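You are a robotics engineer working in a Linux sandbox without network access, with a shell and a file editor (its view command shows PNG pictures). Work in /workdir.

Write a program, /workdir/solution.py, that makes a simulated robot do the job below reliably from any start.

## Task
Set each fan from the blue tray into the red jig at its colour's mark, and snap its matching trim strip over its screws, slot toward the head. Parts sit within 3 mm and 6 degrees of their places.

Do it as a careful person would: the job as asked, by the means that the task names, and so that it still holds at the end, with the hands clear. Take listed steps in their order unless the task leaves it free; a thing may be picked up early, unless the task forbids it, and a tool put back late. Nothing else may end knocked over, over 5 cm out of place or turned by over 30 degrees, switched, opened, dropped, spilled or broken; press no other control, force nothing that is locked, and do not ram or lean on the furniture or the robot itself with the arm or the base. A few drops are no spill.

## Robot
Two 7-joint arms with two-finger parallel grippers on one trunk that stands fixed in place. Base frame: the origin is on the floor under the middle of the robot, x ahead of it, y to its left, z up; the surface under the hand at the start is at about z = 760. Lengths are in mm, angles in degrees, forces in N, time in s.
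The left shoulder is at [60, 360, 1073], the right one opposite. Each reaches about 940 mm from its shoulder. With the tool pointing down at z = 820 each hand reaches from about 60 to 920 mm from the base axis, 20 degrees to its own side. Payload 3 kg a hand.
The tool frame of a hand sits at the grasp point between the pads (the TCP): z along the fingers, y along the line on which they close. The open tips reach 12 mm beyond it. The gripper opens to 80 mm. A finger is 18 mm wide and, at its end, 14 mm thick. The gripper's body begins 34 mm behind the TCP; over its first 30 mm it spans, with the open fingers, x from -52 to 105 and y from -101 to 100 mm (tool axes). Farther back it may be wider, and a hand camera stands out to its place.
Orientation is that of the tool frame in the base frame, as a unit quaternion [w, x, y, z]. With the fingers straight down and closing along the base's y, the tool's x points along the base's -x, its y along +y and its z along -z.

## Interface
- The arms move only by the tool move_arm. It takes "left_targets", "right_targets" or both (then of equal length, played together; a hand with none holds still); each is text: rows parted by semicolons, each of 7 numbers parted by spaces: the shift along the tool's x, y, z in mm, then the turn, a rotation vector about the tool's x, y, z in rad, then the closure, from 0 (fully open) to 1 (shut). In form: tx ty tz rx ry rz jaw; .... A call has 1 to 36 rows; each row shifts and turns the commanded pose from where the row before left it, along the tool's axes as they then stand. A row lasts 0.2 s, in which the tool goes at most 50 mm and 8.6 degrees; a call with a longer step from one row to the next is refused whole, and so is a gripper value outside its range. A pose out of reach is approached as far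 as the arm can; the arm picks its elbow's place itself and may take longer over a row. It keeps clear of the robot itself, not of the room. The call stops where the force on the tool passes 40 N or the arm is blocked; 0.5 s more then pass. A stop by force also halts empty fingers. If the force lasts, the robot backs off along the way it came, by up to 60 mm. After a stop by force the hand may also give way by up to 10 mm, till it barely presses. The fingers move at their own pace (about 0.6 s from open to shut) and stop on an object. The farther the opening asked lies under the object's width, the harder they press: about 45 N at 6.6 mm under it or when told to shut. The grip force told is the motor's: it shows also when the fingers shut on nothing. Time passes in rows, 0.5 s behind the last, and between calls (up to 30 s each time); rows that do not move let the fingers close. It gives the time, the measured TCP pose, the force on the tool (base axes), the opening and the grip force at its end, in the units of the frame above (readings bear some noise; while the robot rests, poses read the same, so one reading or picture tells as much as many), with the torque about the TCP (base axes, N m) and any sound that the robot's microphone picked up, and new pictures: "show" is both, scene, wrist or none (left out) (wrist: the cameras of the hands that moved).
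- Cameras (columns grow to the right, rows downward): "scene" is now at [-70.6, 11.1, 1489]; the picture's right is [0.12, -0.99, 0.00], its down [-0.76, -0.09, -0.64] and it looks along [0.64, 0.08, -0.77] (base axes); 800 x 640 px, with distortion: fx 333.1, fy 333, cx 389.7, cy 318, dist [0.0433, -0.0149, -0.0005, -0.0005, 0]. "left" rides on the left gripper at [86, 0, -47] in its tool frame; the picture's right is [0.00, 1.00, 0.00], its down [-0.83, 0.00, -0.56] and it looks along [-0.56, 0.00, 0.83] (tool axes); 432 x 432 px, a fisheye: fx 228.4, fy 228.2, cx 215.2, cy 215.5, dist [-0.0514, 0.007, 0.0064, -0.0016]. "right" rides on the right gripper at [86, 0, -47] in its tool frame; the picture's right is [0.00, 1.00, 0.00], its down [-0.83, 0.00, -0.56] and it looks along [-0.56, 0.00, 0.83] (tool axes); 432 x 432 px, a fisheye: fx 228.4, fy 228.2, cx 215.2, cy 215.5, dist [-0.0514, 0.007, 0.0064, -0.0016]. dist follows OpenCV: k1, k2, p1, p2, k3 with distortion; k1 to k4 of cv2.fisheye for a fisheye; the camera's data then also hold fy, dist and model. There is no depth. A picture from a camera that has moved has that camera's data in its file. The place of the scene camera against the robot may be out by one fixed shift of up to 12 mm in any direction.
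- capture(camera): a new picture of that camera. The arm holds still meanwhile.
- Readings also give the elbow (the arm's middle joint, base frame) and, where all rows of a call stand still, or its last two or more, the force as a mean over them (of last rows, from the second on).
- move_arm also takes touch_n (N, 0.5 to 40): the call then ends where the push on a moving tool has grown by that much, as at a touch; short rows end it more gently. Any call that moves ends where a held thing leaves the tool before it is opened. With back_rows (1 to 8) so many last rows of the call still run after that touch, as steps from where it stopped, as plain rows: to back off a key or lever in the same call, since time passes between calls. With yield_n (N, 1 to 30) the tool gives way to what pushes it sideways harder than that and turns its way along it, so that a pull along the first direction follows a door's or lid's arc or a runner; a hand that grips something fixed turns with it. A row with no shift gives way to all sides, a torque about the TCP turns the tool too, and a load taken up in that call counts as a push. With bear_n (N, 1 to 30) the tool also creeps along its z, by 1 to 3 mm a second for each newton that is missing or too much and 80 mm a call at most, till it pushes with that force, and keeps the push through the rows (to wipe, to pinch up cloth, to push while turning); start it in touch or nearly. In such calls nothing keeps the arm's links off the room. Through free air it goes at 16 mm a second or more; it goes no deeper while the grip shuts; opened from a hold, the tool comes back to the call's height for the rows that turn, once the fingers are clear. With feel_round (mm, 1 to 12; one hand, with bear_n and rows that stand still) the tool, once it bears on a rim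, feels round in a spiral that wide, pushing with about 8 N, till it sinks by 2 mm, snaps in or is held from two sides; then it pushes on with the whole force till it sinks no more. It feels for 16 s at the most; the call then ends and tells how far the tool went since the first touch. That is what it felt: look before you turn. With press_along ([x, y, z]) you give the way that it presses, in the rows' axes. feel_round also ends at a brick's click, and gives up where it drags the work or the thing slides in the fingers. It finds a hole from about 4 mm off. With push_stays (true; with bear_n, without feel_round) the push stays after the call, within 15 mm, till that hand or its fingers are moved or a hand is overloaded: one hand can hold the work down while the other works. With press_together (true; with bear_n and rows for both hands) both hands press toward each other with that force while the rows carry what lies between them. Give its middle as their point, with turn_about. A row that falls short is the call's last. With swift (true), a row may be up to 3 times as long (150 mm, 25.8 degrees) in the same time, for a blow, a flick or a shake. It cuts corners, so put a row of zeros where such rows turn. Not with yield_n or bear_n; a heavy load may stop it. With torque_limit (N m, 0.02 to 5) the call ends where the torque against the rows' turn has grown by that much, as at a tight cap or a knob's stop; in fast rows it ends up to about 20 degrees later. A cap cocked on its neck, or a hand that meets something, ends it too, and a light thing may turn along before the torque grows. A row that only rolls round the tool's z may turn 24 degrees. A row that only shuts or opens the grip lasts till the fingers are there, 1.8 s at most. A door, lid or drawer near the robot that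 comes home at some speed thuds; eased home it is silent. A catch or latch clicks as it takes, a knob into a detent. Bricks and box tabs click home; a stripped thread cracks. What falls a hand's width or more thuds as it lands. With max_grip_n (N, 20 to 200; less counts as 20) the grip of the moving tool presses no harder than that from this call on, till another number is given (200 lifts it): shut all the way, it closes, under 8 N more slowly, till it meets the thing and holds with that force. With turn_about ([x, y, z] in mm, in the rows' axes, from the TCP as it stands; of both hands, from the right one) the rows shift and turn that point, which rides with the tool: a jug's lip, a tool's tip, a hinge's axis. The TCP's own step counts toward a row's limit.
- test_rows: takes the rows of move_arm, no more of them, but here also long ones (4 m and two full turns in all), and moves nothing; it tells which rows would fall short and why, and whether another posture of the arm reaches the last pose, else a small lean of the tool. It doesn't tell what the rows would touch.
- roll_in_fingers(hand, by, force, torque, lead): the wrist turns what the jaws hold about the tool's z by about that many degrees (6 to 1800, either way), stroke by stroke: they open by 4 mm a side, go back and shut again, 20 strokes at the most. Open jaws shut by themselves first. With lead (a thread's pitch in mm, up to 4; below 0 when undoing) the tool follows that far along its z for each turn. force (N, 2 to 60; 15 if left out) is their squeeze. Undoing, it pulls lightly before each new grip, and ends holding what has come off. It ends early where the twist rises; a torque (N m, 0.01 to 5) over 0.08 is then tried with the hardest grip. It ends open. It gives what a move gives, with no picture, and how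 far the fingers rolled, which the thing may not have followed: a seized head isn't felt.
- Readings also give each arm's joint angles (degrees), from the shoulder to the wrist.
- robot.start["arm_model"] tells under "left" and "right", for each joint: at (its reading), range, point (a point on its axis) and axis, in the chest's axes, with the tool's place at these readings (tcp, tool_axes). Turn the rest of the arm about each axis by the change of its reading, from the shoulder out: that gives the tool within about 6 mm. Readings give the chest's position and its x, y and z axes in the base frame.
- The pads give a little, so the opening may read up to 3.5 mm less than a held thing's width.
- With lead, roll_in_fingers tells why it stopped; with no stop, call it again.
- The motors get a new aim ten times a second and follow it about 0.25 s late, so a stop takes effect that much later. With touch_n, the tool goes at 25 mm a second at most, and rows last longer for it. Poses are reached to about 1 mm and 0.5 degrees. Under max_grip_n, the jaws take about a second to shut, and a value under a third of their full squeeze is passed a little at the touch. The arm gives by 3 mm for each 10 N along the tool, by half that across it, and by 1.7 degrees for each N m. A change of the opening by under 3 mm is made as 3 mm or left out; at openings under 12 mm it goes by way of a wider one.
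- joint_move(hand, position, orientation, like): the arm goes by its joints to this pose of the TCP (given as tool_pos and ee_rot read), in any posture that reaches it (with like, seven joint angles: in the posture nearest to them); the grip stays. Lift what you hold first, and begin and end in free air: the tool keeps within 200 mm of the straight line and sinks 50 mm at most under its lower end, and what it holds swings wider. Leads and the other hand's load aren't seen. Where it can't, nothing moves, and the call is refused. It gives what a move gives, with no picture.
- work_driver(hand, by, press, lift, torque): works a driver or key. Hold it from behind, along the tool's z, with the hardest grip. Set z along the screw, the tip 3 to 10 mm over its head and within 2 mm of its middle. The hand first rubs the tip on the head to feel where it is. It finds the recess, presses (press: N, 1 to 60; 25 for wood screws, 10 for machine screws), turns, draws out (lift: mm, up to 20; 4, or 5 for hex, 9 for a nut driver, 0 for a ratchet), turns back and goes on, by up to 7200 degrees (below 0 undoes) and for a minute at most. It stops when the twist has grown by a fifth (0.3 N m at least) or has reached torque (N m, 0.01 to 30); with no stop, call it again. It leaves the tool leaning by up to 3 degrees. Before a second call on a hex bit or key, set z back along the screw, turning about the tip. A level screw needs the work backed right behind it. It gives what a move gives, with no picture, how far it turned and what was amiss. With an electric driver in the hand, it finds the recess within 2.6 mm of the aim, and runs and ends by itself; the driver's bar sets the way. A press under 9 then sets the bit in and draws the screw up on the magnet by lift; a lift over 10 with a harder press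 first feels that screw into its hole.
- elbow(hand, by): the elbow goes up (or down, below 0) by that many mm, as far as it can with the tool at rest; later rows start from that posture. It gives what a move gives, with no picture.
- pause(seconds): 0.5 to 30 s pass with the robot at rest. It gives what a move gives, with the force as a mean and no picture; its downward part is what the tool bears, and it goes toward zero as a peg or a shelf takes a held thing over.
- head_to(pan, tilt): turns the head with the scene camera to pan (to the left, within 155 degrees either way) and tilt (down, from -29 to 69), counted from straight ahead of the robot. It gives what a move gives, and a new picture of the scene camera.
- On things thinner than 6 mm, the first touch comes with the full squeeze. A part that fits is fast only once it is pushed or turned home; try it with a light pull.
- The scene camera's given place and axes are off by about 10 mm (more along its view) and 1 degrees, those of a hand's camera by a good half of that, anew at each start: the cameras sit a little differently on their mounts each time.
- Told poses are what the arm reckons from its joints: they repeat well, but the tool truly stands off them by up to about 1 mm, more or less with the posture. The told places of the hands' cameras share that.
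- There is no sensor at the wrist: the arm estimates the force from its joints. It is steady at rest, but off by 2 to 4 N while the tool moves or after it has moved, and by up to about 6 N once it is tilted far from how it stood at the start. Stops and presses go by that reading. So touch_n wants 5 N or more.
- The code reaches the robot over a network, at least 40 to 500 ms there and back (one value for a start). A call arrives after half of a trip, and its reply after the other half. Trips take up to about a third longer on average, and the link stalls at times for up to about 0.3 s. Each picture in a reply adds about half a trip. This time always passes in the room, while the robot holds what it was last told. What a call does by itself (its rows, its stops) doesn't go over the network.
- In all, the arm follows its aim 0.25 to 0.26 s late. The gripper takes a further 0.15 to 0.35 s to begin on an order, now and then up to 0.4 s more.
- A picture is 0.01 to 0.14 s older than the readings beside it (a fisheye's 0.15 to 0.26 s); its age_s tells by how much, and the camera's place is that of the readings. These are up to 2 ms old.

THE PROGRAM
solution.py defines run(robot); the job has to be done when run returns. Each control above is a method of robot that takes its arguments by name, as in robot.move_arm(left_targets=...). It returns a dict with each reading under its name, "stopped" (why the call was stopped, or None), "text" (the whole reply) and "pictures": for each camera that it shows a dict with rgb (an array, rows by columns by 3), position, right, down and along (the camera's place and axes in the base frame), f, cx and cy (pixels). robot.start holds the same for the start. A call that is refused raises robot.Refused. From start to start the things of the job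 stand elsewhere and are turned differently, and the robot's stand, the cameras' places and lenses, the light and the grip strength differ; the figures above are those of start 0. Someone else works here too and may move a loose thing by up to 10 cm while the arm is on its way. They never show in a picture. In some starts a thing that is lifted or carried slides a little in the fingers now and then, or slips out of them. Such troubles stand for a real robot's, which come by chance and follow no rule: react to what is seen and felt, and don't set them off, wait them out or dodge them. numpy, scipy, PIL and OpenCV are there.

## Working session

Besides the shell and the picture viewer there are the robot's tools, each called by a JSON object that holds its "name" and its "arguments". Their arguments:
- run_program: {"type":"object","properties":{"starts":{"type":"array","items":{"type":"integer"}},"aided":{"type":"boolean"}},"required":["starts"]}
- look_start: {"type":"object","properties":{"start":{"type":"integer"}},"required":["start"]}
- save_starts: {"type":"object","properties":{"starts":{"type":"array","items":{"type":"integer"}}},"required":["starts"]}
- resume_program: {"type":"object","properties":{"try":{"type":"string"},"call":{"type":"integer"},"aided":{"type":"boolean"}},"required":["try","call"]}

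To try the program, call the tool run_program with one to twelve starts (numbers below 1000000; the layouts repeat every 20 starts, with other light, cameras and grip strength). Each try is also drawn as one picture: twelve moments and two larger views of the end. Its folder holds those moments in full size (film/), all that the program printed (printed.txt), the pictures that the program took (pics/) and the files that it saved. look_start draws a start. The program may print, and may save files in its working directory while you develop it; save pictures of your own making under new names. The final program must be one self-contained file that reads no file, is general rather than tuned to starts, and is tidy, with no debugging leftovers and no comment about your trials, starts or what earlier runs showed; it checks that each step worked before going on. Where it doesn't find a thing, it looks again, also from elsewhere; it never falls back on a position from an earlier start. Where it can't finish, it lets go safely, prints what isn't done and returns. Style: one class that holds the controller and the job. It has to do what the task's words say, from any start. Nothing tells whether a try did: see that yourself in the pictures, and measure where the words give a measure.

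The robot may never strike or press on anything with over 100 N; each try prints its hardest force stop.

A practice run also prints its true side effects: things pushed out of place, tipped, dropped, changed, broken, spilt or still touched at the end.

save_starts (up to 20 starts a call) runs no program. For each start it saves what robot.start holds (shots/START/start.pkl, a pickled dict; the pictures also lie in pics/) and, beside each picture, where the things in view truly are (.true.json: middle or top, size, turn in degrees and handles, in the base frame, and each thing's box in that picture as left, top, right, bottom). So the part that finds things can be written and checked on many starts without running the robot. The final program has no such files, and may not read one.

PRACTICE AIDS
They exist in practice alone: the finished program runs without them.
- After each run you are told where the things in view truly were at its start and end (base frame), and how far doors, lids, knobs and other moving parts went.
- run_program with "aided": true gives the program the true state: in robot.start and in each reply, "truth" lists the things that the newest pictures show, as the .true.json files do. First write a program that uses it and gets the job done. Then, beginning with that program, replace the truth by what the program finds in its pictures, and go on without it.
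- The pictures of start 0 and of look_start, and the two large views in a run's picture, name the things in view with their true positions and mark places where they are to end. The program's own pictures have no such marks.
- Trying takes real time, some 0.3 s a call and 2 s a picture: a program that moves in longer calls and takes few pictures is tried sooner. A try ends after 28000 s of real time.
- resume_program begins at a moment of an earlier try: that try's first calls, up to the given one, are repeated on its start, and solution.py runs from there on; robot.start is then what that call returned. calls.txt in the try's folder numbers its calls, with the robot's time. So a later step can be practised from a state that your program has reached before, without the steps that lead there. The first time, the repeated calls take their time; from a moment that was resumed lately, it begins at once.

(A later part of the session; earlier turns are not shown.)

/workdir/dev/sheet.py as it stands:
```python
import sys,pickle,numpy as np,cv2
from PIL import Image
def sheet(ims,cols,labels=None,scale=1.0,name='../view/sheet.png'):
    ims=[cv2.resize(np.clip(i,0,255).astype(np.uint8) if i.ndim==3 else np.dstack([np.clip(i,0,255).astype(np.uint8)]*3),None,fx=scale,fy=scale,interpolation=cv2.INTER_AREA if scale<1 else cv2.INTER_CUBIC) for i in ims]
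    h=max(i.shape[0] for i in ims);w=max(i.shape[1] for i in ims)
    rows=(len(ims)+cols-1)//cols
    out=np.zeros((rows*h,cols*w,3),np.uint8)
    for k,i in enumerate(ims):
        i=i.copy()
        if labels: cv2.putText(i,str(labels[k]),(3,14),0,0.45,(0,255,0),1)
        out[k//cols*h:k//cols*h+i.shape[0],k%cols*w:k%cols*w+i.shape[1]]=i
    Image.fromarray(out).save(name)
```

View /workdir/view/sheet.png

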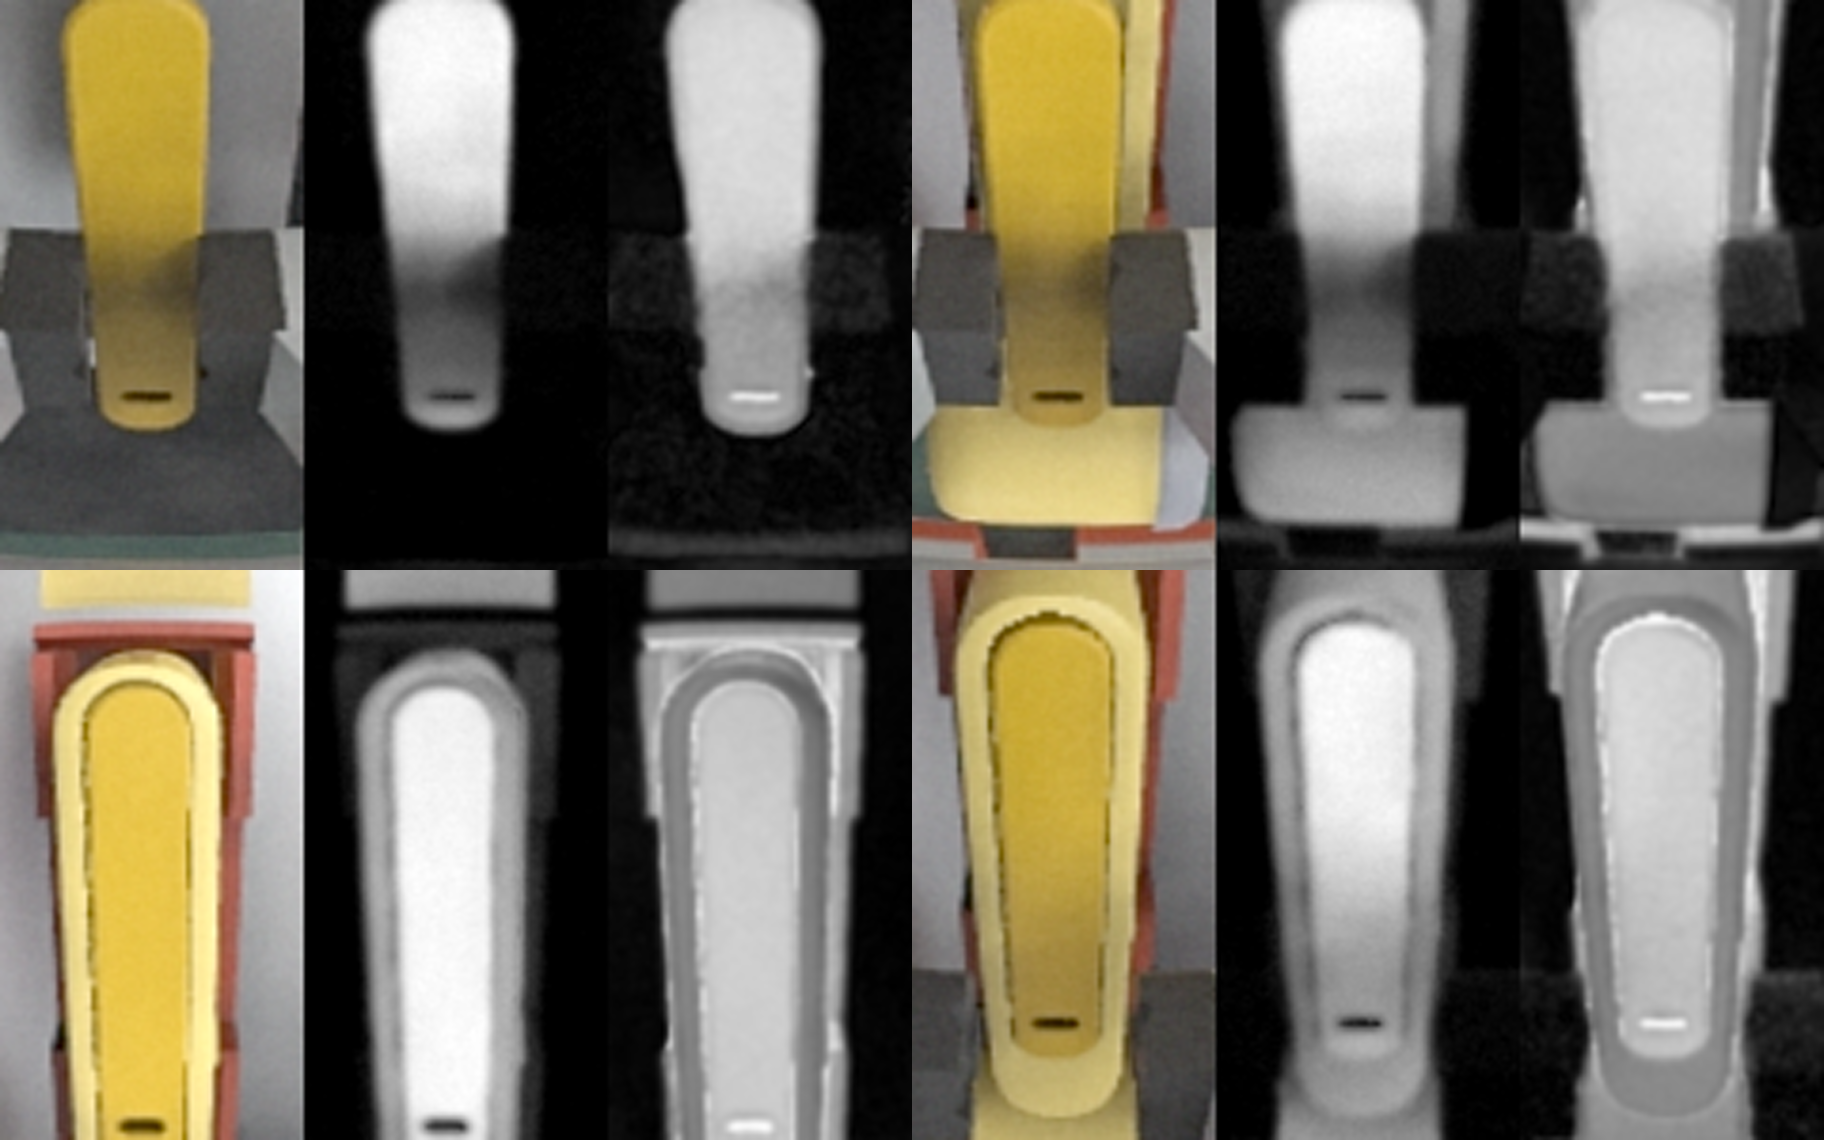

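```bash
cd /workdir/dev && cat build.sh && cat main.py
```

```text
#!/bin/sh
cd /workdir/dev; cat main.py job.py $1 > ../solution.py; python -c "import ast;ast.parse(open('../solution.py').read())"
"""Sets each fan into the jig at its colour's mark and snaps its trim strip on.

The left hand carries the fans, the right hand the strips. Each hand first calibrates its camera on the
jig's plate; parts are then placed by fitting their outlines to its pictures. Lengths are in mm, angles in
degrees, and poses are 4 x 4 matrices in the base frame.
"""
from types import SimpleNamespace

import cv2
import numpy as np
from numpy.linalg import inv, norm
from scipy.ndimage import gaussian_filter1d
from scipy.spatial.transform import Rotation


def frame(x=0.0, y=0.0, z=0.0, yaw=0.0, pitch=0.0, roll=0.0):
    """The pose with this place and these angles."""
    pose = np.eye(4)
    pose[:3, :3] = Rotation.from_euler("ZYX", [yaw, pitch, roll], degrees=True).as_matrix()
    pose[:3, 3] = x, y, z
    return pose


def angles(pose):
    """Yaw, pitch and roll of a pose."""
    return np.degrees([np.arctan2(pose[1, 0], pose[0, 0]), np.arcsin(np.clip(-pose[2, 0], -1, 1)),
                       np.arctan2(pose[2, 1], pose[2, 2])])


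def twist(six):
    """The pose made by a shift and a rotation vector."""
    pose = np.eye(4)
    pose[:3, :3] = cv2.Rodrigues(np.radians(six[3:6]))[0]
    pose[:3, 3] = six[:3]
    return pose


def apply(pose, points):
    return np.asarray(points, float) @ pose[:3, :3].T + pose[:3, 3]


def gap(one, other):
    """The distance and the angle between two poses."""
    between = inv(one) @ other
    return norm(between[:3, 3]), np.degrees(Rotation.from_matrix(between[:3, :3]).magnitude())


def near(one, other, distance, angle):
    return all(np.less_equal(gap(one, other), (distance, angle)))


def patch(xs, ys, z=0.0):
    """A grid of points on a level plane."""
    return np.stack(np.meshgrid(xs, ys, [z], indexing="ij"), -1)[:, :, 0].astype(float)


def stadium(length, width):
    """Points and outward normals round a slot shape with round ends."""
    straight, radius = (length - width) / 2, width / 2
    along = np.linspace(-straight, straight, int(straight / 1.25) + 1)
    arc = np.linspace(-np.pi / 2, np.pi / 2, 13)[1:-1]
    side = np.tile([0.0, 1.0, 0.0], (len(along), 1))
    end = np.stack([np.cos(arc), np.sin(arc), 0 * arc], 1)
    spine = np.outer(np.r_[along, along, [straight] * len(arc), [-straight] * len(arc)], [1, 0, 0])
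    normals = np.vstack([side, -side, end, -end])
    return spine + radius * normals, normals


def rectangle(length, width):
    """Points and outward normals round a rectangle."""
    xs, ys = (np.arange(1.5 - size / 2, size / 2 - 1, 3) for size in (length, width))
    rows = [(x, way * width / 2, 0, 0, way, 0) for way in (-1, 1) for x in xs]
    rows += [(way * length / 2, y, 0, way, 0, 0) for way in (-1, 1) for y in ys]
    return np.hsplit(np.array(rows, float), 2)


DOWN = frame(pitch=180)
SIDE = {"left": 1, "right": -1}
SHOULDER = {"left": (60, 360), "right": (60, -360)}
TIP = 12.0
COLOURS = ("yellow", "pink", "purple", "blue")

# The jig's frame lies in the middle of its plate's top face, x pointing away from the marks.
# A pattern lists boxes (x0, x1, y0, y1): first those that have the thing's colour, then those that have not.
NESTS = (-114, -38, 38, 114)
JIG = SimpleNamespace(
    level=767.0, outline=rectangle(198, 306), shade=(7, 0.62),
    pattern=([(-72, 40, y - 14, y + 14) for y in NESTS],
             [(-72, 40, y - 8, y + 8) for y in (-152, -76, 0, 76, 152)] + [(-104, -88, -130, 130), (58, 76, -130, 130)]))

# A fan's frame lies in the middle of the dark channel that holds its screws, x pointing to the head.
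FAN = SimpleNamespace(
    name="fan", hand="left", width=24.0, opening=38, hover=28, grip=frame(3, 0, -10.5), levels=(36, 47),
    outline=stadium(71, 9.34), thickness=0.0, seat=frame(-26.3, 0, 47.3),
    shades={"yellow": (47, 0.54), "pink": (355, 0.23), "purple": (264, 0.32), "blue": (208, 0.34)},
    pattern=([(x, x + 32, y - 2.2, y + 2.2) for x in (-32, 0) for y in (-8.5, 8.5)] + [(-44, -39, -4, 4), (40, 48, -5, 5)],
             [(-33, -12, -3, 3), (-12, 12, -3, 3), (12, 33, -3, 3)]))

# A strip's frame lies in the middle of its top face, x pointing to the slot.
STRIP = SimpleNamespace(
    name="trim strip", hand="right", width=14.4, opening=22, hover=14, grip=frame(0, 0, TIP - 3), levels=(0, 13, 50),
    outline=stadium(85.2, 14.4), thickness=2.2, seat=frame(0, 0, 2.4),
    shades={"yellow": (45, 0.76), "pink": (344, 0.47), "purple": (263, 0.51), "blue": (215, 0.64)},
    pattern=([(-38, -14, -5, 5), (-14, 14, -5, 5), (14, 38, -5, 5)],
             [(-36, 36, -15, -10), (-36, 36, 10, 15), (-54, -47, -5, 5), (47, 54, -5, 5)]))


def camera_pose(picture):
    pose = frame(*picture["position"])
    pose[:3, :3] = Rotation.from_matrix(np.stack([picture[axis] for axis in ("right", "down", "along")], 1)).as_matrix()
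    return pose


def make_view(picture, pose, balance=1.0):
    """A picture with its camera's pose and lens."""
    rgb = (picture["rgb"] * balance).astype(np.float32)
    return SimpleNamespace(rgb=rgb, hsv=cv2.cvtColor(cv2.GaussianBlur(rgb, (0, 0), 0.7), cv2.COLOR_RGB2HSV), pose=pose,
                           fisheye=picture["model"] == "fisheye", dist=picture["dist"],
                           focal=np.array([picture["f"], picture["fy"]]), centre=np.array([picture["cx"], picture["cy"]]))


def pixels(view, points):
    """Where points, given in the camera's frame, lie in its picture."""
    x, y, z = np.moveaxis(points, -1, 0)
    k = view.dist
    if view.fisheye:
        radius = np.maximum(np.hypot(x, y), 1e-9)
        off_axis = np.minimum(np.arctan2(radius, z), 1.3)
        square = off_axis ** 2
        scale = off_axis * (1 + square * (k[0] + square * (k[1] + square * (k[2] + square * k[3])))) / radius
        x, y = x * scale, y * scale
    else:
        x, y = x / np.maximum(z, 1e-3), y / np.maximum(z, 1e-3)
        square = np.minimum(x * x + y * y, 3.0)
        scale = 1 + square * (k[0] + square * (k[1] + square * k[4]))
        x, y = (x * scale + 2 * k[2] * x * y + k[3] * (square + 2 * x * x),
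                y * scale + 2 * k[3] * x * y + k[2] * (square + 2 * y * y))
    return np.stack([x, y], -1) * view.focal + view.centre


def sample(image, spots):
    """The image's values at these pixel positions; zero outside it."""
    spots = np.clip(spots, -9, 9999).astype(np.float32)
    if spots.ndim == 2:
        return cv2.remap(image, spots[None], None, cv2.INTER_LINEAR)[0]
    return cv2.remap(image, spots, None, cv2.INTER_LINEAR)


def values_at(view, image, pose, points):
    """The image's values at points that are given in the frame `pose`."""
    return sample(image, pixels(view, apply(inv(view.pose) @ pose, points)))


def colour_at(view, pose, points):
    return np.median(values_at(view, view.rgb, pose, points), (0, 1))


def likeness(view, shade):
    """How much each pixel is like a shade (hue, saturation), from 0 to 1."""
    hue, saturation, value = np.moveaxis(view.hsv, -1, 0)
    off_hue = ((hue - shade[0] + 180) % 360 - 180) / 20
    off_saturation = np.log(np.maximum(saturation, 0.01) / shade[1]) / 0.65
    return (np.exp(-off_hue ** 4 - off_saturation ** 4) * np.clip(value / 20 - 1, 0, 1)).astype(np.float32)


def in_sight(view, past_fingers):
    """The part of a hand's picture that shows the room, with or without the band that the fingers stand in."""
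    rows, columns = np.indices(view.rgb.shape[:2]) / len(view.rgb) - 0.5
    clear = (rows < 0.39) if past_fingers else (rows < 0.135) | ((np.abs(columns) > 0.255) & (rows < 0.26))
    return (clear & (np.hypot(rows, columns) < 0.527)).astype(np.float32)


def search(view, image, pattern, centre, radius, step, yaws):
    """The score and the pose of the best match of a pattern on the level plane round `centre`."""
    ticks = np.arange(-radius, radius + 1e-6, step)
    grid = patch(ticks, ticks)
    plan = values_at(view, image, frame(*centre), grid)
    middle = radius / step

    def mean_over(turned, box):
        x0, x1, y0, y1 = np.array(box) / step
        blurred = cv2.blur(turned, (int(y1 - y0) | 1, int(x1 - x0) | 1))
        return np.roll(blurred, (-round((x0 + x1) / 2), -round((y0 + y1) / 2)), (0, 1))

    matches = []
    for yaw in yaws:
        turned = cv2.warpAffine(plan, cv2.getRotationMatrix2D((middle, middle), -yaw, 1), plan.shape)
        inside, outside = (np.array([mean_over(turned, box) for box in boxes]) for boxes in pattern)
        score = (inside.min(0) + inside.mean(0) - outside.max(0) - outside.mean(0)) / 2
        best = np.unravel_index(np.argmax(score), score.shape)
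        matches.append((float(score[best]), yaw, best))
    score, yaw, best = max(matches)
    return score, frame(*centre, yaw) @ frame(*grid[best])


def facing(view, pose, outline):
    """How squarely the wall under each point of an outline faces the camera, as a cosine."""
    points, normals = outline
    rays = (inv(pose) @ view.pose)[:3, 3] - points
    return np.sum(rays * normals, 1) / norm(rays, axis=1)


def plate_edge(view, pose):
    """The outline of the jig's plate, bright on the table, where nothing coloured touches it."""
    _, saturation, value = np.moveaxis(view.hsv, -1, 0)
    coloured = cv2.dilate(((saturation > 0.3) & (saturation * value > 22)).astype(np.float32), np.ones((7, 7)))
    sharp = facing(view, pose, JIG.outline) < 0.1
    return SimpleNamespace(view=view, image=view.rgb.mean(2), clear=in_sight(view, False) * (1 - coloured),
                           points=JIG.outline[0][sharp], normals=JIG.outline[1][sharp], contrast=6)


def part_edge(view, pose, part, colour):
    """The outline of a fan's dark channel, or that of a strip's deep colour."""
    phases = np.radians([0, 120, 240]) - np.radians(part.shades[colour][0])
    along, across = (view.rgb @ wave(phases).astype(np.float32) for wave in (np.cos, np.sin))
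    depth = along - np.maximum(np.abs(across) - 0.2 * np.abs(along), 0)
    points, normals = part.outline
    lowered = np.outer(facing(view, pose, part.outline) > 0, [0, 0, part.thickness])
    return SimpleNamespace(view=view, image=-(view.rgb.mean(2) + 2 * depth) if part is FAN else np.maximum(depth, 0),
                           clear=in_sight(view, True), points=points - lowered, normals=normals, contrast=2.5)


def trace(edge, to_camera, reach):
    """Looks along the normals of an outline for the places where the edge's image falls off."""
    spots = pixels(edge.view, apply(to_camera, edge.points))
    along = pixels(edge.view, apply(to_camera, edge.points + 0.2 * np.cross([0, 0, 1], edge.normals))) - spots
    along /= np.maximum(norm(along, axis=1, keepdims=True), 1e-9)
    across = along[:, ::-1] * [1, -1]
    outward = pixels(edge.view, apply(to_camera, edge.points + 0.2 * edge.normals)) - spots
    across *= np.sign(np.sum(outward * across, 1, keepdims=True))
    steps = np.arange(-reach - 2, reach + 2.1, 0.5)
    lines = spots[:, None] + steps[:, None] * across[:, None]
    profile = np.mean([sample(edge.image, lines + side * along[:, None]) for side in (-1.2, 0, 1.2)], 0)
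    slope = -2 * gaussian_filter1d(profile, 1.3, axis=1, order=1)
    height = profile - profile.min(1, keepdims=True)
    crests = (slope > np.roll(slope, 1, 1)) & (slope >= np.roll(slope, -1, 1)) & (slope > edge.contrast)
    peak = np.argmax((crests * slope * height)[:, 4:-4], 1) + 4
    before, top, after = (slope[np.arange(len(peak)), peak + k] for k in (-1, 0, 1))
    crest = crests[np.arange(len(peak)), peak]
    offset = steps[peak] + 0.25 * (before - after) / np.minimum(before - 2 * top + after, -1e-6)
    found = spots + np.where(crest, offset, 0)[:, None] * across
    seen = sample(edge.clear, found) > 0.99
    good = seen & crest
    return edge.points[good], found[good], across[good], int(seen.sum())


def fit_edges(edges, place, spread, reaches):
    """Fits outlines to pictures, looking ever fewer pixels (`reaches`) to their sides.

    place(unknowns) gives each edge's model-to-camera pose, and spread is how far each unknown may be off zero.
    Blur may swell an outline by a fraction of a pixel, which is fitted too.
    Returns the unknowns, the number of outline points that agree, and the number of those in sight.
    """
    spread = np.r_[spread, 0.3]
    scaled = np.zeros(len(spread))
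    for reach in reaches:
        traces = [trace(edge, pose, reach) for edge, pose in zip(edges, place((scaled * spread)[:-1]))]

        def misses(guess):
            *unknowns, swell = guess * spread
            return np.concatenate([np.sum((pixels(edge.view, apply(pose, points)) - found) * across, 1) + swell
                                   for edge, pose, (points, found, across, _) in zip(edges, place(unknowns), traces)])

        miss = misses(scaled)
        slopes = np.stack([(misses(scaled + 0.01 * unit) - miss) / 0.01 for unit in np.eye(len(scaled))], 1)
        noise = 0.2 * reach
        step = np.zeros(len(scaled))
        for softness in (4, 2, 1, 1, 1):
            weight = 1 / (noise ** 2 * (1 + ((miss + slopes @ step) / (softness * noise)) ** 2))
            normal = slopes.T @ (weight[:, None] * slopes) + np.eye(len(scaled))
            step = -np.linalg.solve(normal, slopes.T @ (weight * miss) + scaled)
        scaled += step
    return (scaled * spread)[:-1], int(np.sum(np.abs(misses(scaled)) < 0.8)), sum(seen for *_, seen in traces)


def measure(views, part, colour, guess, spread, reaches=(8, 5, 3, 2, 2)):
    """A part's pose fitted to views from a guess, and the share of its outline that agrees with them."""
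    edges = [part_edge(view, guess, part, colour) for view in views]
    change, agreeing, _ = fit_edges(edges, lambda six: [inv(view.pose) @ guess @ twist(six) for view in views], spread, reaches)
    return guess @ twist(change), agreeing / (len(views) * len(part.outline[0]))


def points_forward(view, part, colour, pose):
    """Whether the pose's x points to the fan's head, or to the strip's slot."""
    ways = (pose, pose @ frame(yaw=180))
    if part is FAN:
        image = likeness(view, FAN.shades[colour])
        places = (patch(range(50, 62, 2), range(-5, 6, 2), 2), patch(range(85, 110, 4), range(-18, 19, 4), 8))
        ahead, behind = (sum(values_at(view, image, way, points).mean() for points in places) for way in ways)
    else:
        slots = (values_at(view, view.rgb, way, patch(np.arange(26, 36.1, 0.5), range(-2, 3))).mean(1) for way in ways)
        ahead, behind = (np.abs(slot - np.linspace(slot[0], slot[-1], len(slot))).sum(1).max() for slot in slots)
    return ahead > behind


def detect(view, part, colour, centre, radius, heights):
    """The pose of a part that lies round `centre` at about one of these heights, or None."""
    image = likeness(view, part.shades[colour])
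    standing_out = view.rgb.mean(2) + 1 if part is FAN else view.hsv[..., 1] + 0.01
    image *= (standing_out / cv2.dilate(standing_out, np.ones((11, 11)))) ** 2
    matches = [search(view, image, part.pattern, (*centre[:2], height), radius + 60, 1.5, range(-88, 92, 4)) for height in heights]
    fits = [measure([view], part, colour, guess, (4, 4, 8, 1, 3, 4), (4, 3, 2, 2)) for score, guess in matches if score > 0.25]
    pose, share = max(fits, key=lambda fit: fit[1], default=(None, 0))
    if share < 0.6:
        return None
    return pose if points_forward(view, part, colour, pose) else pose @ frame(yaw=180)
```

```bash
cd /workdir/dev && cat job.py
```

```text
def squared(pose, pitched=True):
    """The pose without its roll, and without its pitch unless that is wanted."""
    yaw, pitch, _ = angles(pose)
    return frame(*pose[:3, 3], yaw, pitch * pitched)


def raised(pose, by):
    return frame(z=by) @ pose


class FanJob:
    """The controller of the two arms, and the job. A step that fails its check raises RuntimeError."""

    def __init__(self, robot):
        self.robot = robot
        self.reading = robot.start
        self.heard = ""
        self.closure = dict.fromkeys(SIDE, 0.0)
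        self.mount = {hand: inv(self.tool(hand)) @ camera_pose(robot.start["pictures"][hand]) for hand in SIDE}
        self.balance = dict.fromkeys(SIDE, 1.0)
        self.jig = {}
        self.nest = {}
        self.last_seen = {}
        self.taken_at = {}
        self.set_fans = set()
        self.seats = {}
        self.snapped = set()

    # Moving and looking

    def tool(self, hand):
        w, x, y, z = self.reading[f"{hand}_ee_rot"]
        pose = frame(*self.reading[f"{hand}_tool_pos"])
        pose[:3, :3] = Rotation.from_quat([x, y, z, w]).as_matrix()
        return pose

    def send(self, hand, rows, **options):
        """Plays rows of shifts and turns, and tells why they were stopped, if they were."""
        for first in range(0, len(rows), 36):
            text = "; ".join(" ".join(f"{number:.5f}" for number in (*row, self.closure[hand])) for row in rows[first:first + 36])
            self.reading = self.robot.move_arm(**{f"{hand}_targets": text}, **options)
            self.heard += str(self.reading.get("heard") or "")
            if self.reading["stopped"]:
                break
        return self.reading["stopped"]

    def move(self, hand, pose, step=40.0, rest=0, **options):
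        """Takes the tool straight toward a pose, and tells why it was stopped, if it was."""
        way = inv(self.tool(hand)) @ pose
        shift, turn = way[:3, 3], Rotation.from_matrix(way[:3, :3]).as_rotvec()
        count = int(max(norm(shift) / step, np.degrees(norm(turn)) / 8)) + 1
        rows = [(*Rotation.from_rotvec(-turn * k / count).apply(shift / count), *(turn / count)) for k in range(count)]
        return self.send(hand, rows + [(0,) * 6] * rest, **options)

    def go(self, hand, pose, step=35.0):
        """Takes the tool to a pose through free air, passing high over the parts where the way is long."""
        here, height = self.tool(hand), JIG.level + 120
        stations = []
        if norm((here - pose)[:2, 3]) > 50 or gap(here, pose)[1] > 20:
            stations = [raised(end, height - end[2, 3]) for end in (here, pose) if end[2, 3] < height - 10]
        for station in (*stations, pose):
            stopped = self.move(hand, station, step, rest=1)
            if stopped:
                raise RuntimeError(stopped.split(";")[0])

    def lift(self, hand, by):
        self.go(hand, raised(self.tool(hand), by), step=25)

    def fingers(self, hand, opening):
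        self.closure[hand] = 1 - opening / 80
        self.send(hand, [(0,) * 6] * 5)

    def look(self, hand, pose=None):
        """A view from the hand's camera, taken from a pose of the tool or from where it stands."""
        if pose is not None:
            self.go(hand, pose)
        picture = self.robot.capture(camera=hand)["pictures"][hand]
        view = make_view(picture, self.tool(hand) @ self.mount[hand], self.balance[hand])
        view.tool = self.tool(hand)
        return view

    def park(self, hand):
        """Takes a hand up and out to its own side."""
        pose = frame(420, self.jig[hand][1, 3] + 400 * SIDE[hand], 1020) @ DOWN
        if not near(self.tool(hand), pose, 20, 10):
            self.go(hand, pose)

    # The jig

    def find_jig(self):
        """Finds the jig roughly with the scene camera."""
        picture = self.robot.start["pictures"]["scene"]
        for pan in (0, 30, -30, None):
            view = make_view(picture, camera_pose(picture))
            score, pose = search(view, likeness(view, JIG.shade), JIG.pattern, (550, 0, JIG.level + 13), 600, 4, range(-88, 92, 4))
            if score > 0.7:
                self.jig = {hand: raised(pose, -13) for hand in SIDE}
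                return
            if pan is None:
                raise RuntimeError("the jig is not in sight")
            for hand, side in SIDE.items():
                self.go(hand, frame(350, 520 * side, 1080) @ DOWN)
            picture = self.robot.head_to(pan=pan, tilt=50)["pictures"]["scene"]

    def fit_camera(self, hand, views, reaches, height_spread):
        """Fits the camera's place on the hand and the plate's pose to views of the plate; gives the share that agrees."""
        jig, mount = self.jig[hand], self.mount[hand]
        for view in views:
            view.pose = view.tool @ mount
        spread = [8, 8, 12, 0.8, 0.8, 0.8, 12, 12, height_spread, 0.1, 0.1, 2] + [0.25, 0.25, 0.25, 0.05, 0.05, 0.05] * len(views)

        def place(x):
            return [inv(view.pose @ twist(x[12 + 6 * k:]) @ twist(x[:6])) @ jig @ twist(x[6:12]) for k, view in enumerate(views)]

        change, agreeing, seen = fit_edges([plate_edge(view, jig) for view in views], place, spread, reaches)
        self.mount[hand], self.jig[hand] = mount @ twist(change[:6]), jig @ twist(change[6:12])
        return agreeing / max(seen, 1)

    def calibrate(self, hand):
        """Looks at the plate from several sides and touches it, to learn where it and the camera truly are."""
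        side = SIDE[hand]
        self.closure[hand] = 1.0
        views = [self.look(hand, self.jig[hand] @ frame(10, 0, 170) @ DOWN)]
        score, pose = search(views[0], likeness(views[0], JIG.shade), JIG.pattern, raised(self.jig[hand], 13)[:3, 3], 260, 2,
                             angles(self.jig[hand])[0] + np.arange(-8, 9))
        if score < 0.5:
            raise RuntimeError("the jig is not under the hand")
        self.jig[hand] = raised(pose, -13)
        self.fit_camera(hand, views, (16, 8, 4, 2), 10)
        for spot in (frame(0, 0, 120, 70 * side), frame(10, 110 * side, 130), frame(0, 0, 120, -70 * side), frame(72, 76 * side, 55)):
            views.append(self.look(hand, self.jig[hand] @ spot @ DOWN))
            self.fit_camera(hand, views, (24, 14, 8, 4, 2), 10)
        touched = self.move(hand, raised(self.tool(hand), -80), step=3, touch_n=7)
        missed = self.tool(hand)[2, 3] - TIP - self.jig[hand][2, 3]
        self.lift(hand, 100)
        self.jig[hand], self.mount[hand] = raised(self.jig[hand], missed), frame(z=-missed) @ self.mount[hand]
        if not touched or self.fit_camera(hand, views, (6, 3, 2, 2), 0.05) < 0.8:
            raise RuntimeError("the plate is not felt where it is seen")
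        for view in views:
            view.pose = view.tool @ self.mount[hand]
        grey = colour_at(views[0], self.jig[hand], patch(range(55, 90, 5), range(-120, 121, 10)))
        self.balance[hand] = grey.mean() / grey
        self.read_marks(hand, views[0])

    def read_marks(self, hand, view):
        """Gives each colour the nest whose mark has it."""
        marks = [colour_at(view, self.jig[hand], patch(range(-94, -85), range(y - 12, y + 13, 2))) for y in NESTS]
        hues = cv2.cvtColor(np.float32([marks * self.balance[hand]]), cv2.COLOR_RGB2HSV)[0, :, 0]
        for colour in COLOURS:
            off = np.abs((hues - FAN.shades[colour][0] + 180) % 360 - 180)
            if off.min() < 25:
                self.nest.setdefault(colour, NESTS[np.argmin(off)])

    def home(self, hand, colour):
        """The pose of a fan that lies home in its nest."""
        return self.jig[hand] @ frame(y=self.nest[colour]) @ FAN.seat

    def stance(self, hand, colour):
        """How the tool stands to a part: straight down, or leaning where that brings a far nest within reach."""
        distance = norm(self.home(hand, colour)[:2, 3] - SHOULDER[hand])
        return frame(pitch=-np.interp(distance, (740, 800), (0, 11))) @ DOWN

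    def views_of(self, hand, colour, pose):
        """Two views of a place on top of a fan, steep and slanting."""
        return [self.look(hand, pose @ frame(x, 0, z) @ self.stance(hand, colour)) for x, z in ((35, 65), (0, 32))]

    # Finding and taking parts

    def heights(self, part):
        return self.jig[part.hand][2, 3] + np.array(part.levels)

    def survey(self, part, colour, start=None):
        """Looks down from one place after another, the nearest to `start` first, until a part is in sight."""
        hand, jig = part.hand, self.jig[part.hand]
        spots = [apply(jig, (ahead, aside * SIDE[hand], 210)) for ahead in (0, 70, -70) for aside in (320, 160, 480, 0)]
        if start is not None:
            spots.insert(0, np.r_[start[:2, 3], jig[2, 3] + 210])
        for spot in spots:
            view = self.look(hand, frame(*spot) @ DOWN)
            for other in COLOURS:
                if (part.name, other) not in self.last_seen or other == colour:
                    self.last_seen[part.name, other] = detect(view, part, other, spot, 200, self.heights(part))
            if self.last_seen[part.name, colour] is not None:
                return self.last_seen[part.name, colour]
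        raise RuntimeError("it is not in sight")

    def approach(self, part, colour, grip):
        """Brings the open fingers close over a part, following it if it has moved, and gives its pose."""
        hand = part.hand
        pose = self.last_seen.get((part.name, colour))
        if pose is None:
            pose = self.survey(part, colour)
        for _ in range(5):
            expected = squared(pose, pitched=False)
            above = self.look(hand, raised(expected @ frame(x=35) @ grip, 70))
            pose = detect(above, part, colour, pose[:3, 3], 110, [pose[2, 3], *self.heights(part)])
            if pose is None:
                pose = self.survey(part, colour, expected)
            elif near(expected, squared(pose, pitched=False), 20, 12):
                close = self.look(hand, raised(squared(pose) @ grip, part.hover))
                fitted, share = measure([above, close], part, colour, pose, (3, 3, 5, 1, 4, 3))
                if share > 0.75:
                    self.last_seen[part.name, colour] = fitted
                    return fitted
        raise RuntimeError("its place could not be measured")

    def holds(self, part):
        return part.width - 4 < self.reading[f"{part.hand}_gripper_width"] < part.width + 1.5

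    def in_hand(self, part, colour, guess):
        """The held part's pose in the tool's frame, as the hand's camera shows it now."""
        view = self.look(part.hand)
        fits = [measure([view], part, colour, view.tool @ guess, (4, 1, 4, 0.5, 5, 2), reaches)
                for reaches in ((4, 3, 2, 2), (14, 10, 6, 4, 3, 2, 2))]
        pose, share = max(fits, key=lambda fit: fit[1])
        if share < 0.5 or not self.holds(part):
            raise RuntimeError("it does not lie in the fingers as it should")
        return inv(view.tool) @ pose

    def take(self, part, colour):
        """Grips a part. Gives its pose in the tool's frame, and the pose that the camera shows for that."""
        hand = part.hand
        grip = part.grip @ self.stance(hand, colour)
        self.closure[hand] = 1 - part.opening / 80
        pose = self.approach(part, colour, grip)
        goal = squared(pose) @ grip
        self.move(hand, goal, step=5, touch_n=8)
        if not near(self.tool(hand), goal, 2.5, 3):
            raise RuntimeError("something is in the fingers' way")
        self.fingers(hand, 0)
        self.taken_at[hand] = self.tool(hand)
        if not self.holds(part):
            raise RuntimeError("the fingers did not close on it")
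        held = inv(self.tool(hand)) @ pose
        shown = self.in_hand(part, colour, held)
        across = inv(held) @ shown
        return held @ frame(y=across[1, 3], yaw=angles(across)[0]), shown

    def bring(self, part, colour, goal):
        """Takes a part and holds it a little over a goal; gives its pose in the tool's frame."""
        hand = part.hand
        held, shown = self.take(part, colour)
        try:
            self.lift(hand, max(JIG.level + 120 - self.tool(hand)[2, 3], 40))
            for _ in range(3):
                self.go(hand, raised(goal, part.hover) @ inv(held))
                now = self.in_hand(part, colour, shown)
                before, after = (apply(inv(self.mount[hand]) @ pose, part.outline[0]) for pose in (shown, now))
                swing = norm(np.cross(before, after), axis=1) / (norm(before, axis=1) * norm(after, axis=1))
                if np.degrees(swing.max()) < 0.6:
                    break
                held, shown = held @ inv(shown) @ now, now
        finally:
            self.last_seen[part.name, colour] = self.tool(hand) @ held
        return held

    def let_go(self, part, colour):
        """Puts a held part back where it was taken, and draws the hand up."""
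        hand = part.hand
        if self.closure[hand] == 1 and self.reading[f"{hand}_gripper_width"] > 5:
            self.go(hand, raised(self.taken_at[hand], 30))
            self.move(hand, raised(self.taken_at[hand], -3), step=3, touch_n=7)
            self.fingers(hand, self.reading[f"{hand}_gripper_width"] + 10)
        self.move(hand, raised(self.tool(hand), max(JIG.level + 130 - self.tool(hand)[2, 3], 10)), step=20)

    # The job

    def set_fan(self, colour):
        """Sets a fan into its nest and sees that it lies there."""
        hand, home = FAN.hand, self.home(FAN.hand, colour)
        held = self.bring(FAN, colour, home)
        for along in (0, 1.5, -1.5, 3, -3):
            goal = home @ frame(x=along) @ inv(held)
            if along:
                self.go(hand, raised(goal, FAN.hover))
            self.move(hand, raised(goal, -3), step=2.5, touch_n=10)
            if self.tool(hand)[2, 3] < goal[2, 3] + 2.5:
                break
        else:
            raise RuntimeError("it does not go into its nest")
        self.fingers(hand, FAN.opening)
        self.last_seen[FAN.name, colour] = home
        self.lift(hand, 45)
        self.fan_in_nest(hand, colour)
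        self.set_fans.add(colour)

    def fan_in_nest(self, hand, colour):
        """The measured pose of a fan that lies home in its nest."""
        home = self.home(hand, colour)
        pose, share = measure(self.views_of(hand, colour, home), FAN, colour, home, (2, 2, 2, 0.3, 2, 1))
        if share < 0.6 or not near(pose, home, 2.5, 2):
            raise RuntimeError("the fan does not lie home in its nest")
        return home @ frame(*(inv(home) @ pose)[:2, 3], 0, angles(inv(home) @ pose)[0])

    def strip_in_seat(self, colour, seat):
        """Whether a strip lies in its seat, the right way round."""
        views = self.views_of(STRIP.hand, colour, seat)
        pose, share = measure(views, STRIP, colour, raised(seat, 1), (3, 2, 2, 0.5, 2, 3))
        self.last_seen[STRIP.name, colour] = pose
        return share > 0.65 and near(pose, raised(seat, 0.8), 1.8, 2.5) and points_forward(views[0], STRIP, colour, pose)

    def press(self, colour, seat):
        """Presses a strip with the shut fingertips; tells whether it snapped."""
        hand = STRIP.hand
        self.fingers(hand, 0)
        for along, force in ((-10, 28), (8, 32), (-28, 32)):
            spot = seat @ frame(along, 0, TIP) @ self.stance(hand, colour)
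            self.go(hand, raised(spot, 10))
            self.move(hand, raised(spot, -force / 2), step=1.5, touch_n=force)
            self.lift(hand, 30)
            if "snap" in self.heard:
                return True
        return False

    def fit_strip(self, colour):
        """Lays a strip into its fan's seat and presses it home."""
        hand = STRIP.hand
        if colour not in self.seats:
            self.seats[colour] = self.fan_in_nest(hand, colour) @ STRIP.seat
        seat = self.seats[colour]
        self.heard = ""
        held = self.bring(STRIP, colour, seat)
        self.move(hand, raised(seat, 2) @ inv(held), step=4, touch_n=8)
        self.fingers(hand, 20)
        self.lift(hand, 20)
        if not self.strip_in_seat(colour, seat):
            raise RuntimeError("it has not dropped into its seat")
        if not self.press(colour, seat):
            raise RuntimeError("it does not snap")
        self.snapped.add(colour)

    def attempt(self, step, part, colour):
        """Tries a step until it has worked, a few times at the most."""
        for _ in range(5):
            try:
                return step(colour)
            except RuntimeError as trouble:
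                print(f"The {colour} {part.name}: {trouble}.")
                self.let_go(part, colour)

    def work(self):
        self.find_jig()
        self.park("left")
        self.calibrate("right")
        self.park("right")
        self.calibrate("left")
        for colour in self.nest:
            self.attempt(self.set_fan, FAN, colour)
        self.park("left")
        for colour in self.nest:
            if colour in self.set_fans:
                self.attempt(self.fit_strip, STRIP, colour)
        self.park("right")

    def run(self):
        try:
            self.work()
        except (RuntimeError, self.robot.Refused) as trouble:
            print(f"Stopped: {trouble}.")
        for colour in COLOURS:
            if colour not in self.snapped:
                print(f"Not done: the {colour} fan", "has no strip snapped on." if colour in self.set_fans else "is not in the jig.")


def run(robot):
    FanJob(robot).run()
```

```bash
cd /workdir/dev && cat debug.py show.py t_res.py state.py; ls /workdir /workdir/runs /workdir/dev
```

```text
# ---- debug layer
import pickle as _pk, sys as _sys, time as _time, traceback as _tb
np.set_printoptions(precision=2, suppress=True, linewidth=220)
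_LOG = open('log.txt', 'w'); _REC = []; _JOB = [None]
def _six(p): return 'None' if p is None else str(np.r_[p[:3, 3], angles(p)])
def _log(*a): print(*a, file=_LOG, flush=True)
def _rel(p, hand):
    j = _JOB[0].jig.get(hand)
    return p if j is None or p is None else inv(j) @ p
def _who(): return '<'.join(f.name for f in _tb.extract_stack()[-3::-1][:4] if not f.name.startswith('_') and f.name not in ('run', 'work', 'move', 'go', 'look', 'attempt', 'send', '<module>', '<listcomp>'))
_measure, _detect = measure, detect
def measure(views, part, colour, guess, spread, *a):
    pose, share = _measure(views, part, colour, guess, spread, *a)
    who = _who()
    if not who.startswith('detect'):
        _log('  measure', who, part.name[-5:], colour, [v.n for v in views], 'pose', _six(_rel(pose, views[0].hand)), 'vs guess', _six(inv(guess) @ pose), round(share, 2))
    return pose, share
def detect(view, part, colour, *a, **k):
    pose = _detect(view, part, colour, *a, **k)
    _log('  detect', _who(), part.name[-5:], colour, view.n, _six(_rel(pose, view.hand)))
    return pose
_Base = FanJob
class FanJob(_Base):
    def __init__(s, robot):
        _JOB[0] = s; _Base.__init__(s, robot); s.calls = 0; s.goal = None
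    def move(s, hand, pose, *a, **k):
        s.goal = pose
        return _Base.move(s, hand, pose, *a, **k)
    def send(s, hand, rows, **o):
        r = _Base.send(s, hand, rows, **o); l = s.reading; s.calls += 1
        err = '' if s.goal is None else 'err ' + str(np.r_[(s.tool(hand) - s.goal)[:3, 3], angles(s.tool(hand) @ inv(s.goal))].round(1))
        s.goal = None
        extra = [x for x in l['text'].split('\n') if x.split(':')[0] not in s.robot.start and 'mean force' not in x and not x.startswith('stopped') and 'joints allow' not in x]
        _log(f"#{s.calls} t={l['time_s']} {hand[0]} {_who()} {_rel(s.tool(hand), hand)[:3, 3].round(1)} F={l[hand + '_contact_force']} w={l[hand + '_gripper_width']} {err} {(l['stopped'] or '')[:70]} {extra or ''}")
        return r
    def look(s, hand, *a, **k):
        got = {}
        capture = s.robot.capture
        class R:
            def __getattr__(_, n): return getattr(robot, n)
            def capture(_, **kw):
                got.update(capture(**kw)); return got
        robot = s.robot; s.robot = R()
        try: v = _Base.look(s, hand, *a, **k)
        finally: s.robot = robot
        s.calls += 1; v.n = len(_REC); v.hand = hand
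        _REC.append(dict(pic=got['pictures'][hand], truth=got.get('truth'), hand=hand, tool=v.tool, pose=v.pose.copy(), who=_who(), balance=s.balance[hand], jig=s.jig[hand].copy()))
        _log(f'#{s.calls} picture', v.n, _who())
        return v
    def fit_camera(s, hand, views, *a):
        r = _Base.fit_camera(s, hand, views, *a)
        _log('  camera', hand, len(views), s.mount[hand][:3, 3], 'jig', _six(s.jig[hand]), round(r, 2))
        return r
    def run(s):
        try: _Base.run(s)
        finally: _pk.dump(_REC, open('log.pkl', 'wb'))
import sys,pickle,glob
from sheet import *
R=pickle.load(open(glob.glob('../runs/'+sys.argv[1]+'/log.pkl')[0],'rb'))
idx=[]
for a in sys.argv[2].split(','):
    if '-' in a: x,y=a.split('-');idx+=list(range(int(x),min(int(y)+1,len(R))))
    else: idx.append(int(a))
sc=float(sys.argv[3]) if len(sys.argv)>3 else 0.7
sheet([255*(np.clip(R[i]['pic']['rgb']*R[i]['balance'],0,255)/255)**0.8 for i in idx],min(len(idx),int(1900/(432*sc))),[f"{i} {R[i]['who'][5:35]}" for i in idx],sc)
import pickle,glob,sys
from main import *
from sheet import sheet
np.set_printoptions(precision=2,suppress=True,linewidth=200)
def load(r):
    R=pickle.load(open(glob.glob(f'../runs/{r}/log.pkl')[0],'rb'))
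    V=[]
    for n,x in enumerate(R):
        v=make_view(x['pic'],x['pose'],x['balance']);v.tool=x['tool'];v.who=x['who'];v.jig=x['jig'];v.n=n;v.hand=x['hand'];v.truth=x['truth'];V.append(v)
    return V
def six(p): return np.r_[p[:3,3],angles(p)]
def over(v,pose,part,colour,box=None,k=4):
    e=part_edge(v,pose,part,colour);uv=pixels(v,apply(inv(v.pose)@pose,e.points))
    x0,y0=np.maximum(uv.min(0).astype(int)-14,0);x1,y1=uv.max(0).astype(int)+14
    out=[]
    for im in (255*(np.clip(v.rgb,0,255)/255)**.7,np.dstack([(e.image-e.image[y0:y1,x0:x1].min())/np.ptp(e.image[y0:y1,x0:x1])*255]*3)):
        im=cv2.resize(np.clip(im[y0:y1,x0:x1],0,255).astype(np.uint8),None,fx=k,fy=k,interpolation=cv2.INTER_CUBIC)
        for p in uv: cv2.circle(im,tuple(np.round((p-[x0,y0]+.5)*k-.5).astype(int).tolist()),1,(0,255,0),-1)
        out.append(im)
    return np.hstack(out)
if __name__=='__main__':
    V=load('007_start2');J=V[60].jig
    P=J@frame(-7.6,-253,13.3)
    held=inv(V[62].tool)@P
    ims=[over(V[i],P,STRIP,'pink') for i in (60,61,62)]+[over(V[i],V[i].tool@held,STRIP,'pink') for i in (63,64,65)]
    ims+=[over(V[i],J@frame(-26,-114.2,50.5),STRIP,'purple',k=3) for i in (76,77)]
    sheet(ims,4)
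# usage: state.py run  -> prints python that restores the calibration of that run
import sys,pickle,glob,numpy as np
R=pickle.load(open(glob.glob(f'../runs/{sys.argv[1]}/log.pkl')[0],'rb'))
S={}
for x in R: S[x['hand']]=dict(mount=(np.linalg.inv(x['tool'])@x['pose']).tolist(),jig=x['jig'].tolist(),balance=np.asarray(x['balance']).tolist())
print('_STATE =',S)
print('''
def _resume(robot):
    robot.start.setdefault("pictures", {})
    for h in SIDE: robot.start["pictures"].setdefault(h, dict(position=[0,0,0], right=[1,0,0], down=[0,1,0], along=[0,0,1]))
    j = FanJob(robot)
    for h, s in _STATE.items():
        j.mount[h] = np.array(s["mount"]); j.jig[h] = np.array(s["jig"]); j.balance[h] = np.array(s["balance"])
        j.closure[h] = float(np.clip(1 - robot.start[h + "_gripper_width"] / 80, 0, 1))
    j.nest = dict(zip(("purple", "yellow", "blue", "pink"), NESTS))
    return j
''')
/workdir:
dev
pics
runs
shots
solution.py
start0
view

/workdir/dev:
ba.py
ba0.pkl
ba_fan.py
ba_jig.py
ba_strip.py
base.py
build.sh
collect.py
core.py
debug.py
exp1.py
explore1.py
explore2.py
explore3.py
job.py
main.py
sheet.py
show.py
state.py
t_cal.py
t_col.py
t_col2.py
t_det.py
t_dim.py
t_res.py
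t_y.py
t_zoom.py
vis.py

/workdir/runs:
002_start13
003_start0
004_start0
005_start0
006_start11
006_start13
006_start17
006_start2
006_start6
006_start9
007_start0
007_start2
008_start0
009_start2
009_start21
009_start23
009_start24
009_start25
009_start26
009_start27
009_start28
```

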